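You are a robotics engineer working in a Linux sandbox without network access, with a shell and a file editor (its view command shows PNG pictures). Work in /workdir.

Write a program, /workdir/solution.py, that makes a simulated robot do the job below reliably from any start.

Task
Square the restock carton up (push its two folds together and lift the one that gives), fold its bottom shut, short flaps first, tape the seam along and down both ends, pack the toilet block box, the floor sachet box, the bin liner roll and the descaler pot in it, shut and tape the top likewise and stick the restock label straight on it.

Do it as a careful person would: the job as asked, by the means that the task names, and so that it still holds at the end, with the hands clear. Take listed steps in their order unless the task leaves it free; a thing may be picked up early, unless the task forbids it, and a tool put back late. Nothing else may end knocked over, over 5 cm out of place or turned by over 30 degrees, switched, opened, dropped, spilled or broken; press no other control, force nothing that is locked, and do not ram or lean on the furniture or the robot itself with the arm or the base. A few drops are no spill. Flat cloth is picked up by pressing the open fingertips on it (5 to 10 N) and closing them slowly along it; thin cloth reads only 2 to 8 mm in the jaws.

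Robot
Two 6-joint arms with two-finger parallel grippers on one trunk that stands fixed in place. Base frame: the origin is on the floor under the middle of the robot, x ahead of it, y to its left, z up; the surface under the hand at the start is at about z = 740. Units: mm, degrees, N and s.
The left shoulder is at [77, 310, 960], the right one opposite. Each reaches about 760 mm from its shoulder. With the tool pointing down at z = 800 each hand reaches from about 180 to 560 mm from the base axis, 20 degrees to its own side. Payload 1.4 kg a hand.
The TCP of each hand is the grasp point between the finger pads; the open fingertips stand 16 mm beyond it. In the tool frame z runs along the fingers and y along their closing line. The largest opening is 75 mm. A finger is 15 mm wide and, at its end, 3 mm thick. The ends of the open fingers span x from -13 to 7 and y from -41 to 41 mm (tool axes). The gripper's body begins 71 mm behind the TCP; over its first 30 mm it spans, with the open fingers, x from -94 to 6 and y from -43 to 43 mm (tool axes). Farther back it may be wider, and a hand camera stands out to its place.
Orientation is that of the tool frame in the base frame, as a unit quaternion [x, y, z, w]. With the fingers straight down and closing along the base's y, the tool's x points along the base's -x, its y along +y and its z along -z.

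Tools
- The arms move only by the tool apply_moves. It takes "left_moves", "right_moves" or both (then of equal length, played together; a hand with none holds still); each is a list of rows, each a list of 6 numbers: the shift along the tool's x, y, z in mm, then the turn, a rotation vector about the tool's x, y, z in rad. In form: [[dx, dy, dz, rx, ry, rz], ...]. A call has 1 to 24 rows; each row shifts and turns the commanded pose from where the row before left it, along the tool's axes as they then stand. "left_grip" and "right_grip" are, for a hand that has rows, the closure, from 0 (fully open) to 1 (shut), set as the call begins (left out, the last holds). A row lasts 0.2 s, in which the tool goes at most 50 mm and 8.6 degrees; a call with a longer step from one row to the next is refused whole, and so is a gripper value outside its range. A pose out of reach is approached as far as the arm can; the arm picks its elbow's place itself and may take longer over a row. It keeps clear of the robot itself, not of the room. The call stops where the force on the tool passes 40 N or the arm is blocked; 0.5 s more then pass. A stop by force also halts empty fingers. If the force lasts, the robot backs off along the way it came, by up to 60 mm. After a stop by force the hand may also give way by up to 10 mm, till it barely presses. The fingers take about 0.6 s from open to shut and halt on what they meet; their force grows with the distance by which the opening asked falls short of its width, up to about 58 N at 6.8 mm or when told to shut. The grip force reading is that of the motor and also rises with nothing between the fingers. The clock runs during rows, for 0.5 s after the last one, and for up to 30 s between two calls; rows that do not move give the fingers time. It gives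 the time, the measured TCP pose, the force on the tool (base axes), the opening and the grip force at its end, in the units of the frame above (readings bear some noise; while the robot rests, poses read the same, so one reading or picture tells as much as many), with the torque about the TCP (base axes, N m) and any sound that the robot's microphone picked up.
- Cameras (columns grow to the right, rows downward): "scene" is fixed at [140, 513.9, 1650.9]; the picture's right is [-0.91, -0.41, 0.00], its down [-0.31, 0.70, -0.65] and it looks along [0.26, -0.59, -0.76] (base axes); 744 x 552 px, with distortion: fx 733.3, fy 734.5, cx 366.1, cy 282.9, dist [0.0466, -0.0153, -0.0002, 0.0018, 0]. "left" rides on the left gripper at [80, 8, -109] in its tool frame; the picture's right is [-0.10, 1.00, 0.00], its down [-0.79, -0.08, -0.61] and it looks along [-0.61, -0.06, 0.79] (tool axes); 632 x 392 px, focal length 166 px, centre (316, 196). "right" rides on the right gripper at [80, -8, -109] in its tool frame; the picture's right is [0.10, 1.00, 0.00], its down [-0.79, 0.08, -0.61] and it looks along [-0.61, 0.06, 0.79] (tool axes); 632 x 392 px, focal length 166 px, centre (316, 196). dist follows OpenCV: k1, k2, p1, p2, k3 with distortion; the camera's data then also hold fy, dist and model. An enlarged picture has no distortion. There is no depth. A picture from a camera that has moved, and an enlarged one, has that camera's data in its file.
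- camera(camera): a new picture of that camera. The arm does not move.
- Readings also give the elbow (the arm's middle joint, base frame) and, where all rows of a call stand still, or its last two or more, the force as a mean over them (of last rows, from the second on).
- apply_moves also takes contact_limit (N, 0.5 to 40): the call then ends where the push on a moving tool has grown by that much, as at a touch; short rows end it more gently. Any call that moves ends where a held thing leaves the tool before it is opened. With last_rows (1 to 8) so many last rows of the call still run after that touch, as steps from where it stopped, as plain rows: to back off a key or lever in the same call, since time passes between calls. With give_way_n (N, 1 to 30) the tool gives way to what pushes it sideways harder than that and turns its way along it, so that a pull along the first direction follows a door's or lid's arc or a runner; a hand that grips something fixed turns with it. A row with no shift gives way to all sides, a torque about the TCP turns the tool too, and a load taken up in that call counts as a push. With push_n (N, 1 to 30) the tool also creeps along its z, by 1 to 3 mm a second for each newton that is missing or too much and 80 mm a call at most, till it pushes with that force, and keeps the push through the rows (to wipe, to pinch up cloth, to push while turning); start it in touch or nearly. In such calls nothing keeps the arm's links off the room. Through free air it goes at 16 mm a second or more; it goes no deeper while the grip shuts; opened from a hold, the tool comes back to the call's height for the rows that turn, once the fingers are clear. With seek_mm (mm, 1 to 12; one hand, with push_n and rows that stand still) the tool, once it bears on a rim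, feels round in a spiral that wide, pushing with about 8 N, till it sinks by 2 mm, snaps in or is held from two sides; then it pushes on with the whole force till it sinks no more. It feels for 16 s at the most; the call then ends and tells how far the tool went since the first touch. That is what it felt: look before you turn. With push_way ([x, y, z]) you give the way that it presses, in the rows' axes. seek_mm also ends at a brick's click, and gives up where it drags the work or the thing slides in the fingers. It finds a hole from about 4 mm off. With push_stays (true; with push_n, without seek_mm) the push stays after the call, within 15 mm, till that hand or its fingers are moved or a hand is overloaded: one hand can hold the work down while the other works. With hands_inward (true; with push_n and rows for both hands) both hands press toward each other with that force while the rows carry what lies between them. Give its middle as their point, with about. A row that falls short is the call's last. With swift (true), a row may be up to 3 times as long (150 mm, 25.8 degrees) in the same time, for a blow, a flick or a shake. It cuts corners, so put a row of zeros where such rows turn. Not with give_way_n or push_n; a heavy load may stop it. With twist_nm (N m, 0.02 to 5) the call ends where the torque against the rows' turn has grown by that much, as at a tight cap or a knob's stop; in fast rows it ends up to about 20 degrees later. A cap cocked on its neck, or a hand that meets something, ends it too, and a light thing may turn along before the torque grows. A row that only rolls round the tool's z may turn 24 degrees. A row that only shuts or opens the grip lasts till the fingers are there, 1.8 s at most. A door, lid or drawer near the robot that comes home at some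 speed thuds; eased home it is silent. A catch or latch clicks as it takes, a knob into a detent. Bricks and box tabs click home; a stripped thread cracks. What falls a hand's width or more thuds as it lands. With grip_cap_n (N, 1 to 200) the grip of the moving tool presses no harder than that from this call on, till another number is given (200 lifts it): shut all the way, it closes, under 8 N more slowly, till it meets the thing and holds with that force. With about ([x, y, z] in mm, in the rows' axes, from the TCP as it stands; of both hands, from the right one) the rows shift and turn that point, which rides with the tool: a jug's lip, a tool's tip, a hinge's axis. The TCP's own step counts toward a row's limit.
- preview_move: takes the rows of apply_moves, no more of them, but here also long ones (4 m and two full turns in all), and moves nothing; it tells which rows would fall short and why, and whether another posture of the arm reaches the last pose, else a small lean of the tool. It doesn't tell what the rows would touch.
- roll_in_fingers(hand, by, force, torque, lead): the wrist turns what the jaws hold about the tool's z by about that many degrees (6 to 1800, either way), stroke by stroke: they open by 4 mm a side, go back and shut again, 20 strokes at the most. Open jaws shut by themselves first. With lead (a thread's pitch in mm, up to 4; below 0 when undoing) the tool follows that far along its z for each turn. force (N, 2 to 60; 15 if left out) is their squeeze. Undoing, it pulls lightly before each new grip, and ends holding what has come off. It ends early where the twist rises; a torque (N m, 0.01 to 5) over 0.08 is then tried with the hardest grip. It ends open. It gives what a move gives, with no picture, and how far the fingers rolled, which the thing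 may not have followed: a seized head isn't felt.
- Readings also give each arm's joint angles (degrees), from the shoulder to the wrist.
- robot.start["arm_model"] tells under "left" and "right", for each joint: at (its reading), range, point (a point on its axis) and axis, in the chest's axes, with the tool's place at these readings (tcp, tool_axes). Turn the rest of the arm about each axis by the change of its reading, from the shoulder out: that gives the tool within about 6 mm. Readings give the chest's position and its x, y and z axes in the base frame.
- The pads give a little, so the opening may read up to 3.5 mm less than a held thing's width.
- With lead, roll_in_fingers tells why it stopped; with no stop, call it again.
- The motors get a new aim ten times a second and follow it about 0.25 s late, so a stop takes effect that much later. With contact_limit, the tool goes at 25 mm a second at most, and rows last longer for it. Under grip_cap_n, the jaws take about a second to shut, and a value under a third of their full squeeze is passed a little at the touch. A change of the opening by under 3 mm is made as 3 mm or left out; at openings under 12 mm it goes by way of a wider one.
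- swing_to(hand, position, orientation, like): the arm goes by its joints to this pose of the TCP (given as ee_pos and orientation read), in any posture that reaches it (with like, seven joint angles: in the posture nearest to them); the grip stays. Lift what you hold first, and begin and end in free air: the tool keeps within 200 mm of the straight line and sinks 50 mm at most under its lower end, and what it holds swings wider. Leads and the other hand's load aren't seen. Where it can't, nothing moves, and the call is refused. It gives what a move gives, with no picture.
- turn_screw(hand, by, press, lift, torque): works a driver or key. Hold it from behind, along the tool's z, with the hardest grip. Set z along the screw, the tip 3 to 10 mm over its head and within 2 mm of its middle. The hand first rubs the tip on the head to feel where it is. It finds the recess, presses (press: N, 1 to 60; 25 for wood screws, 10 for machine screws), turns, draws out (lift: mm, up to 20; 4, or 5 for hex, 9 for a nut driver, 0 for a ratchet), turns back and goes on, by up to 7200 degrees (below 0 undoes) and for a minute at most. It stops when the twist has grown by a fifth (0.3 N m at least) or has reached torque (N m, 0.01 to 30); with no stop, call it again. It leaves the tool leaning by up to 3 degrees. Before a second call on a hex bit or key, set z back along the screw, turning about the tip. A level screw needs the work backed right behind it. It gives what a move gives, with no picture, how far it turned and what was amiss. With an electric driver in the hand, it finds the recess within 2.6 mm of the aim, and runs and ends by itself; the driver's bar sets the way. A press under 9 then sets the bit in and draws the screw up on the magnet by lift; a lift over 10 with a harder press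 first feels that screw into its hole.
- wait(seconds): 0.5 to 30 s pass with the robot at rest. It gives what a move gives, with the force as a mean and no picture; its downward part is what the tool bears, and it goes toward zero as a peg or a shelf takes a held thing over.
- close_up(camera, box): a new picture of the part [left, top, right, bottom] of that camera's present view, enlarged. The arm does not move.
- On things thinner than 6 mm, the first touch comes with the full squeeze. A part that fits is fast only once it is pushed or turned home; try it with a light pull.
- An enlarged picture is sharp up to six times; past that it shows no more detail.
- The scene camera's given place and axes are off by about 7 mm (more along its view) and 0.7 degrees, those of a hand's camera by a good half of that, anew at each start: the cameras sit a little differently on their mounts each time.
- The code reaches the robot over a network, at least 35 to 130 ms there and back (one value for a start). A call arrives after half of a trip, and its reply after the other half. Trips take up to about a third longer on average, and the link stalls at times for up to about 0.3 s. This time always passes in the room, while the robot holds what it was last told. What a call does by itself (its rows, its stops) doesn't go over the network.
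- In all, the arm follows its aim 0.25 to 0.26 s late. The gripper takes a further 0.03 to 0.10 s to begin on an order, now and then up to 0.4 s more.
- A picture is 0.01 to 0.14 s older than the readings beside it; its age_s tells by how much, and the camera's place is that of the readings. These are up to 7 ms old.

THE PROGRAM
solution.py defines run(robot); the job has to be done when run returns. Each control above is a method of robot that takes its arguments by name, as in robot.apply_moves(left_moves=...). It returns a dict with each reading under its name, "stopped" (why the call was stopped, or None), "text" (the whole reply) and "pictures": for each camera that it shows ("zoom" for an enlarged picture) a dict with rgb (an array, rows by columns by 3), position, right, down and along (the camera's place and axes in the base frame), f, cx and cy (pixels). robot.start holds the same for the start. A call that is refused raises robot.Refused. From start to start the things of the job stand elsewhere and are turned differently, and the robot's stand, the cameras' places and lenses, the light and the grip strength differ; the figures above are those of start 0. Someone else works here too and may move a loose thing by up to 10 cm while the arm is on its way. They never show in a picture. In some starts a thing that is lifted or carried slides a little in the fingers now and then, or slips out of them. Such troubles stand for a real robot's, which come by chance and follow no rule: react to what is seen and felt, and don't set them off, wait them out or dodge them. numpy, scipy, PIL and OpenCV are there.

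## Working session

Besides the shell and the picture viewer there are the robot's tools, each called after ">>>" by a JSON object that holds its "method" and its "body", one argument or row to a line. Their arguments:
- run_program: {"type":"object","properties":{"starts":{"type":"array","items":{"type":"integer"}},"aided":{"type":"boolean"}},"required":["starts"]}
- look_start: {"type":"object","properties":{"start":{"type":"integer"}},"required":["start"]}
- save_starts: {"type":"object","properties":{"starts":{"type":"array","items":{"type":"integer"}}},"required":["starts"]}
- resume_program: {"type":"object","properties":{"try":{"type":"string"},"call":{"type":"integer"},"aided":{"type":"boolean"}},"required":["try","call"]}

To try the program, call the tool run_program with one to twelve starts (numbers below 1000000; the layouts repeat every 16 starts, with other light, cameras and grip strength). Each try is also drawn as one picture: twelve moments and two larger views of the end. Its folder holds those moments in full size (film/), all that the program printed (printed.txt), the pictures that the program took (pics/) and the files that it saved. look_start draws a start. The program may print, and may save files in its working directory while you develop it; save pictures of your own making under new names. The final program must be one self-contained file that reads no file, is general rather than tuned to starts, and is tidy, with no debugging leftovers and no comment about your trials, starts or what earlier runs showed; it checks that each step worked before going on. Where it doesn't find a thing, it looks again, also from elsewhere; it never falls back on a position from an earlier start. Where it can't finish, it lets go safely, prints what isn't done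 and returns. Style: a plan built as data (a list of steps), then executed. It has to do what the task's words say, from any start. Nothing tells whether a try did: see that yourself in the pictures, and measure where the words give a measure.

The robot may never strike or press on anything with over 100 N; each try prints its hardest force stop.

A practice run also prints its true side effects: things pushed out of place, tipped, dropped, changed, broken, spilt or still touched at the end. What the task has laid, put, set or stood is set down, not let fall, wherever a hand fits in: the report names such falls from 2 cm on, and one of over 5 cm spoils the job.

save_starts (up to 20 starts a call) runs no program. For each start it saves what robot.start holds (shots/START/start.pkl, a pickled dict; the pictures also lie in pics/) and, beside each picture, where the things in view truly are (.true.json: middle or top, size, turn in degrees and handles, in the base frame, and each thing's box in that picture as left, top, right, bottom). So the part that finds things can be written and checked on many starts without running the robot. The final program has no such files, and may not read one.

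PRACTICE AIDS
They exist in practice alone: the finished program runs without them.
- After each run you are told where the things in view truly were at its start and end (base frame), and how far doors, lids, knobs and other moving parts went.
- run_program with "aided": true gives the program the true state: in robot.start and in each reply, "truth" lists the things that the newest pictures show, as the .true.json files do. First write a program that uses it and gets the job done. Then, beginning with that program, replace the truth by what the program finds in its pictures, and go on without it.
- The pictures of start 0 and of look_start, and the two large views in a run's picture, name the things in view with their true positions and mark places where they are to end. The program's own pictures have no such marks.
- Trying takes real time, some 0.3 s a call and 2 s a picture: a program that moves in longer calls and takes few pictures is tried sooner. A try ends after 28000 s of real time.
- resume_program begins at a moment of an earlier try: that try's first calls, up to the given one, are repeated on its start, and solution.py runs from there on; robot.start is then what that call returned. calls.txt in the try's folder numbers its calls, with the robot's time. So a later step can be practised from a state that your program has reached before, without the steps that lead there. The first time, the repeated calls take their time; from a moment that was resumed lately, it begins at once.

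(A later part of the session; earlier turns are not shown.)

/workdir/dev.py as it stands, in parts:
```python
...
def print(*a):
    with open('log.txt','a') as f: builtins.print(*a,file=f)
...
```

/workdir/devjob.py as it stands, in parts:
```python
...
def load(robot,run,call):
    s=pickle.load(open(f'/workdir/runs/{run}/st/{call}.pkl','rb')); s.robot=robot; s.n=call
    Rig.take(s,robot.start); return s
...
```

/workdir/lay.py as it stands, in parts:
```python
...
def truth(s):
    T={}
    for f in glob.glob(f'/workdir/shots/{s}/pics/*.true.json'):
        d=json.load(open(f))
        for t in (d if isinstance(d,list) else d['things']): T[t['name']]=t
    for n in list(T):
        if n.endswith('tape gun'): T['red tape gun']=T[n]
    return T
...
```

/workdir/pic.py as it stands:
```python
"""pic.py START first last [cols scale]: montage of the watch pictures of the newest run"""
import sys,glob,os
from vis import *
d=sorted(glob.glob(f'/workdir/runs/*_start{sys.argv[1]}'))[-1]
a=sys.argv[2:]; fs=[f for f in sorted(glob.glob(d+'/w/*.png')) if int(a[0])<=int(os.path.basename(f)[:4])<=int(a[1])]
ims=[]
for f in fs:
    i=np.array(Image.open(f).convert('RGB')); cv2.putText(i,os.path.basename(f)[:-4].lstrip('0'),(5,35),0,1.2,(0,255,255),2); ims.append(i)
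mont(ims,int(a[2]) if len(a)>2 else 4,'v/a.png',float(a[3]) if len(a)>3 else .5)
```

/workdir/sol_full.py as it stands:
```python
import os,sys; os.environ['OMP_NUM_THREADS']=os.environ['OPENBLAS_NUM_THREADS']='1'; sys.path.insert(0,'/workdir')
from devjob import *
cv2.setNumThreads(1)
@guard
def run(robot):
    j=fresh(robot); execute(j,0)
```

```bash
cd /workdir && python3 - <<'EOF'
from devjob import *
s=pickle.load(open('runs/064_start0/st/111.pkl','rb'))
for k,t in s.truth.items():
    if 'carton' in k: print(k,{a:b for a,b in t.items() if a not in('name','box')})
EOF
for s in 5 10 12; do awk '/##### 5/,0' runs/064_start$s/log.txt | grep -A1 -E "^(holding|short in|spread|held down)" | grep -v "^--" | cut -c1-170| head -16; echo; done; python3 pic.py 0 105 152 4 .6
```

```text
restock carton {'centre': [349.0, -124.0, 877.0], 'size': [240.0, 101.0, 4.0], 'yaw': -80.0, 'tilt': 89, 'foot_top_z': [826.0, 928.0]}
restock carton inside {'top': [433.0, -110.0, 923.0], 'size': [228.0, 158.0], 'yaw': -80.0}
restock carton front bottom flap {'centre': [344.0, -125.0, 970.0], 'handles': [[335.0, -87.0, 1005.0]], 'moves': 'turns', 'axis': [-0.17, 0.99, 0.0], 'pivot': [348.0, -124.0, 927.0], 'now': -3.1, 'shut_open': [90.0, 0.0]}
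restock carton right bottom flap {'centre': [454.0, -244.0, 969.0], 'handles': [[426.0, -244.0, 1003.0]], 'moves': 'turns', 'axis': [-1.0, -0.01, -0.02], 'pivot': [455.0, -244.0, 925.0], 'now': -0.0, 'shut_open': [90.0, 0.0]}
restock carton left bottom flap {'centre': [413.0, -4.0, 968.0], 'handles': [[440.0, -3.0, 1003.0]], 'moves': 'turns', 'axis': [1.0, 0.01, 0.02], 'pivot': [414.0, -3.0, 925.0], 'now': 0.0, 'shut_open': [90.0, 0.0]}
restock carton right wall {'centre': [456.0, -244.0, 879.0], 'moves': 'turns', 'axis': [-0.02, 0.0, 1.0], 'pivot': [370.0, -242.0, 877.0], 'now': 80.6, 'shut_open': [90.0, 0.0]}
restock carton left wall {'centre': [415.0, -3.0, 878.0], 'moves': 'turns', 'axis': [-0.02, 0.0, 1.0], 'pivot': [500.0, -5.0, 880.0], 'now': 80.6, 'shut_open': [90.0, 0.0]}
restock carton back bottom flap {'centre': [519.0, -123.0, 974.0], 'handles': [[525.0, -161.0, 1009.0]], 'moves': 'turns', 'axis': [0.17, -0.99, 0.0], 'pivot': [521.0, -123.0, 931.0], 'now': 1.0, 'shut_open': [90.0, 0.0]}
restock carton front top flap {'centre': [351.0, -124.0, 783.0], 'handles': [[352.0, -124.0, 748.0]], 'moves': 'turns', 'axis': [0.17, -0.99, 0.0], 'pivot': [350.0, -124.0, 826.0], 'now': 0.8, 'shut_open': [90.0, 0.0]}
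restock carton back wall {'centre': [522.0, -123.0, 880.0], 'moves': 'turns', 'axis': [-0.02, 0.0, 1.0], 'pivot': [540.0, -241.0, 880.0], 'now': 99.4, 'shut_open': [90.0, 0.0]}
restock carton right top flap {'centre': [457.0, -244.0, 789.0], 'handles': [[458.0, -244.0, 754.0]], 'moves': 'turns', 'axis': [1.0, 0.01, 0.02], 'pivot': [456.0, -244.0, 832.0], 'now': -0.0, 'shut_open': [90.0, 0.0]}
holding #155 t311 | l [ 302. -176.  979.] err [-1.  0. -4.] F[0. 1. 5.] w2 | r [ 426. -293.  985.] err [-1.  1. -1.] F[-4.  0. -2.] w0
      [ 379. -134.  877.] hd 119 z [  -1.    1. -100.] bB1 bW100 fB-3 fT0 lB0 lT0 lW80 rB0 rW80
spread #159 t320 | l [ 303. -176.  979.] err [-1.  1. -5.] F[-2.  2.  5.] w2 | r [ 460. -125. 1031.] err [-1.  0.  1.] F[-4.  0. -3.] w0
      [ 381. -132.  877.] hd 119 z [  -2.    1. -100.] bB-2 bW100 fB-6 fT0 lB0 lT0 lW80 rB0 rW80
short in #163 t331 | l [ 304. -175.  978.] err [-0.  1. -5.] F[0. 1. 4.] w2 | r [ 418. -206.  941.] err [ 7.  2. 49.] F[-2. -1. 26.] w0
      [347. -97. 875.] hd 132 z [  -0.   -4. -100.] bB-2 bW62 fB-6 fT0 lB0 lW118 rB7 rT0 rW118
holding #184 t370 | l [ 257. -136.  979.] err [-4. -1. -4.] F[-1.  5.  3.] w2 | r [ 404. -238.  984.] err [-2.  1. -3.] F[-3. -1. -2.] w0
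      [336. -92. 877.] hd 128 z [   0.    0. -100.] bB-2 bW93 fB-4 fT0 lB2 lW87 rB1 rT0 rW87
spread #188 t380 | l [ 257. -136.  978.] err [-3. -1. -5.] F[-0.  2.  5.] w2 | r [ 409.  -65. 1029.] err [-1. -0. -2.] F[-5. -1. -3.] w0
      [337. -91. 876.] hd 128 z [  -1.   -0. -100.] bB-4 bW93 fB-5 fT-1 lB2 lT0 lW87 rB1 rW87
short in #192 t391 | l [ 257. -136.  978.] err [-3. -1. -5.] F[ 1. -0.  6.] w2 | r [ 367. -141.  938.] err [-4. 13. 47.] F[-0. -1. 28.] w0
      [284. -65. 875.] hd 143 z [   2.   -5. -100.] bB-4 bW48 fB-5 fT1 lB1 lW132 rB9 rT0 rW132

holding #115 t218 | l [ 311. -166.  980.] err [-4. -0. -3.] F[ 4. -6.  8.] w3 | r [ 401. -321.  986.] err [-3.  0. -0.] F[ 0. -1. -0.] w0
      [ 398. -143.  879.] hd 98 z [   4.    3. -100.] bB0 bW106 fB-3 fT1 lB0 lW74 rB0 rT0 rW74
short in #118 t225 | l [ 312. -164.  979.] err [-3.  1. -4.] F[0. 0. 3.] w3 | r [ 397. -235.  932.] err [-9. -4. 41.] F[-4. -0. 26.] w0
      [380. -96. 876.] hd 111 z [  -2.   -3. -100.] bB0 bW68 fB-6 fT3 lB3 lW112 rB-4 rT0 rW112
holding #139 t263 | l [ 293. -118.  979.] err [-3.  1. -5.] F[ 4. -4.  7.] w3 | r [ 395. -293.  985.] err [ 2. -0. -1.] F[-1.  0. -1.] w0
      [ 382. -102.  878.] hd 107 z [   2.    1. -100.] bB0 bW94 fB-3 fT1 lB1 lW86 rB2 rT0 rW86
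spread #143 t272 | l [ 295. -117.  978.] err [-1.  1. -5.] F[ 2. -3.  5.] w3 | r [ 460. -105. 1033.] err [ 0. -0.  2.] F[-4. -2. -2.] w0
      [ 384. -101.  877.] hd 107 z [  -1.    1. -100.] bB-2 bW95 fB-6 fT0 lB1 lT1 lW85 rB2 rW85
short in #147 t282 | l [ 293. -116.  978.] err [-3.  2. -5.] F[ 0. -3.  3.] w3 | r [ 388. -169.  933.] err [-5.  5. 42.] F[-2.  0. 30.] w0
      [341. -56. 875.] hd 123 z [  -0.   -5. -100.] bB-1 bW48 fB-5 fT3 lB1 lW132 rB8 rT-1 rW132
holding #168 t326 | l [256. -49. 976.] err [-4.  2. -7.] F[2. 2. 5.] w3 | r [ 383. -172.  986.] err [-1.  1. -1.] F[-4. -1. -2.] w0
      [340. -16. 877.] hd 120 z [   0.    0. -100.] bB-1 bW94 fB-4 fT0 lB1 lW86 rB1 rT-1 rW86
spread #172 t335 | l [259. -49. 976.] err [-2.  2. -7.] F[-0.  2.  4.] w3 | r [ 416.    0. 1030.] err [-1.  0. -1.] F[-7. -6. -5.] w0
      [342. -15. 876.] hd 121 z [  -1.    1. -100.] bB-3 bW94 fB-6 fT-1 lB1 lT0 lW86 rB1 rW86
short in #176 t346 | l [259. -49. 975.] err [-1.  2. -8.] F[0. 0. 4.] w3 | r [374. -85. 940.] err [ 7. -1. 49.] F[-2. -2. 27.] w0
      [294.  19. 875.] hd 136 z [   1.   -5. -100.] bB-3 bW48 fB-6 fT-1 lB1 lW132 rB8 rT-1 rW132

holding #121 t214 | l [ 331. -131.  982.] err [-4.  0. -1.] F[ 4. -4.  7.] w3 | r [ 412. -295.  986.] err [ 2.  0. -0.] F[ 3. -0.  1.] w0
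      [ 423. -127.  880.] hd 97 z [   4.    1. -100.] bB1 bW97 fB-3 fT1 lB0 lW83 rB0 rT0 rW83
short in #124 t221 | l [ 333. -130.  981.] err [-3.  1. -2.] F[ 2. -3.  4.] w3 | r [ 414. -207.  934.] err [-8. -4. 43.] F[-2. -1. 26.] w0
      [396. -77. 875.] hd 111 z [  -1.   -5. -100.] bB1 bW54 fB-6 fT3 lB0 lW126 rB4 rT-1 rW126
holding #145 t259 | l [301. -66. 980.] err [-2. -1. -4.] F[ 2. -3.  7.] w3 | r [ 402. -202.  985.] err [-0.  0. -2.] F[-3. -1. -1.] w0
      [390. -45. 878.] hd 110 z [   2.    1. -100.] bB1 bW94 fB-3 fT1 lB1 lW86 rB1 rT-1 rW86
spread #149 t269 | l [303. -63. 980.] err [-0.  2. -3.] F[ 2. -3.  5.] w3 | r [ 467.  -45. 1029.] err [ 0. -0. -1.] F[-6. -3. -4.] w0
      [392. -42. 876.] hd 110 z [  -2.    0. -100.] bB-1 bW96 fB-6 fT1 lB1 lT0 lW84 rB1 rW84
short in #153 t279 | l [304. -62. 979.] err [ 1.  3. -4.] F[-0. -2.  4.] w3 | r [ 392. -119.  890.] err [-10.  -2.  -2.] F[-2.  3.  4.] w0
      [393. -39. 876.] hd 111 z [   0.    0. -100.] bB-1 bW93 fB-6 fT0 lB1 lW87 rB135 rT-1 rW87
holding #178 t323 | l [357.  11. 983.] err [-3.  0. -2.] F[7. 0. 7.] w3 | r [ 368. -155.  986.] err [-0.  2. -1.] F[-3. -1. -1.] w0
      [443. -20. 878.] hd 79 z [   2.   -0. -100.] bB-1 bW93 fB-3 fT0 lB1 lW87 rB74 rT-1 rW87
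spread #182 t331 | l [359.  11. 983.] err [-1.  1. -2.] F[-2.  0.  3.] w3 | r [ 511.  -58. 1026.] err [ 1. -0. -4.] F[-1. -1. -3.] w0
      [445. -19. 877.] hd 79 z [  -0.    1. -100.] bB-2 bW93 fB-5 fT0 lB1 lT1 lW87 rB74 rW87
short in #186 t341 | l [361.  12. 983.] err [ 1.  2. -2.] F[ 2. -2.  6.] w3 | r [405. -84. 888.] err [-12.   2.  -4.] F[4. 3. 3.] w0
      [446. -21. 876.] hd 79 z [  -0.    0. -100.] bB-1 bW93 fB-6 fT0 lB1 lW87 rB134 rT-1 rW87
```

View /workdir/v/a.png

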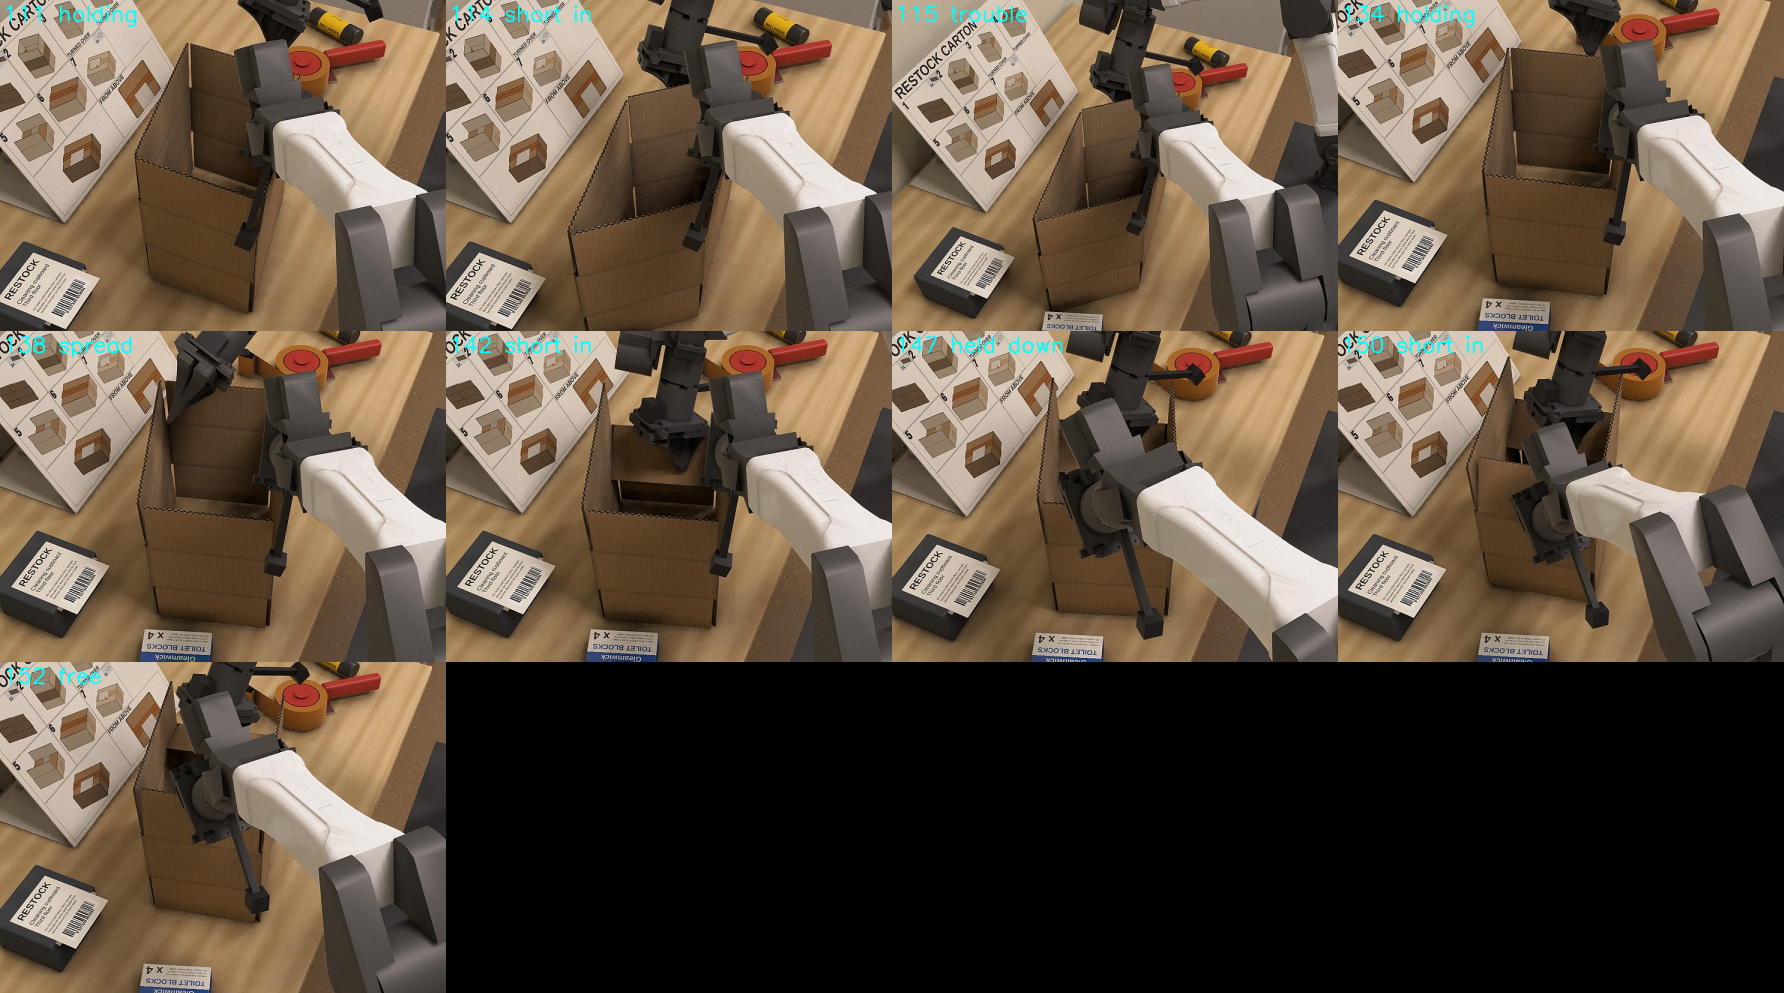

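```bash
cd /workdir; wc -l core.py sight.py carton.py scene.py job.py devjob.py solution.py sol_full.py
```

```text
   421 core.py
   394 sight.py
   162 carton.py
   475 scene.py
   757 job.py
   113 devjob.py
     6 solution.py
     6 sol_full.py
  2334 total
```

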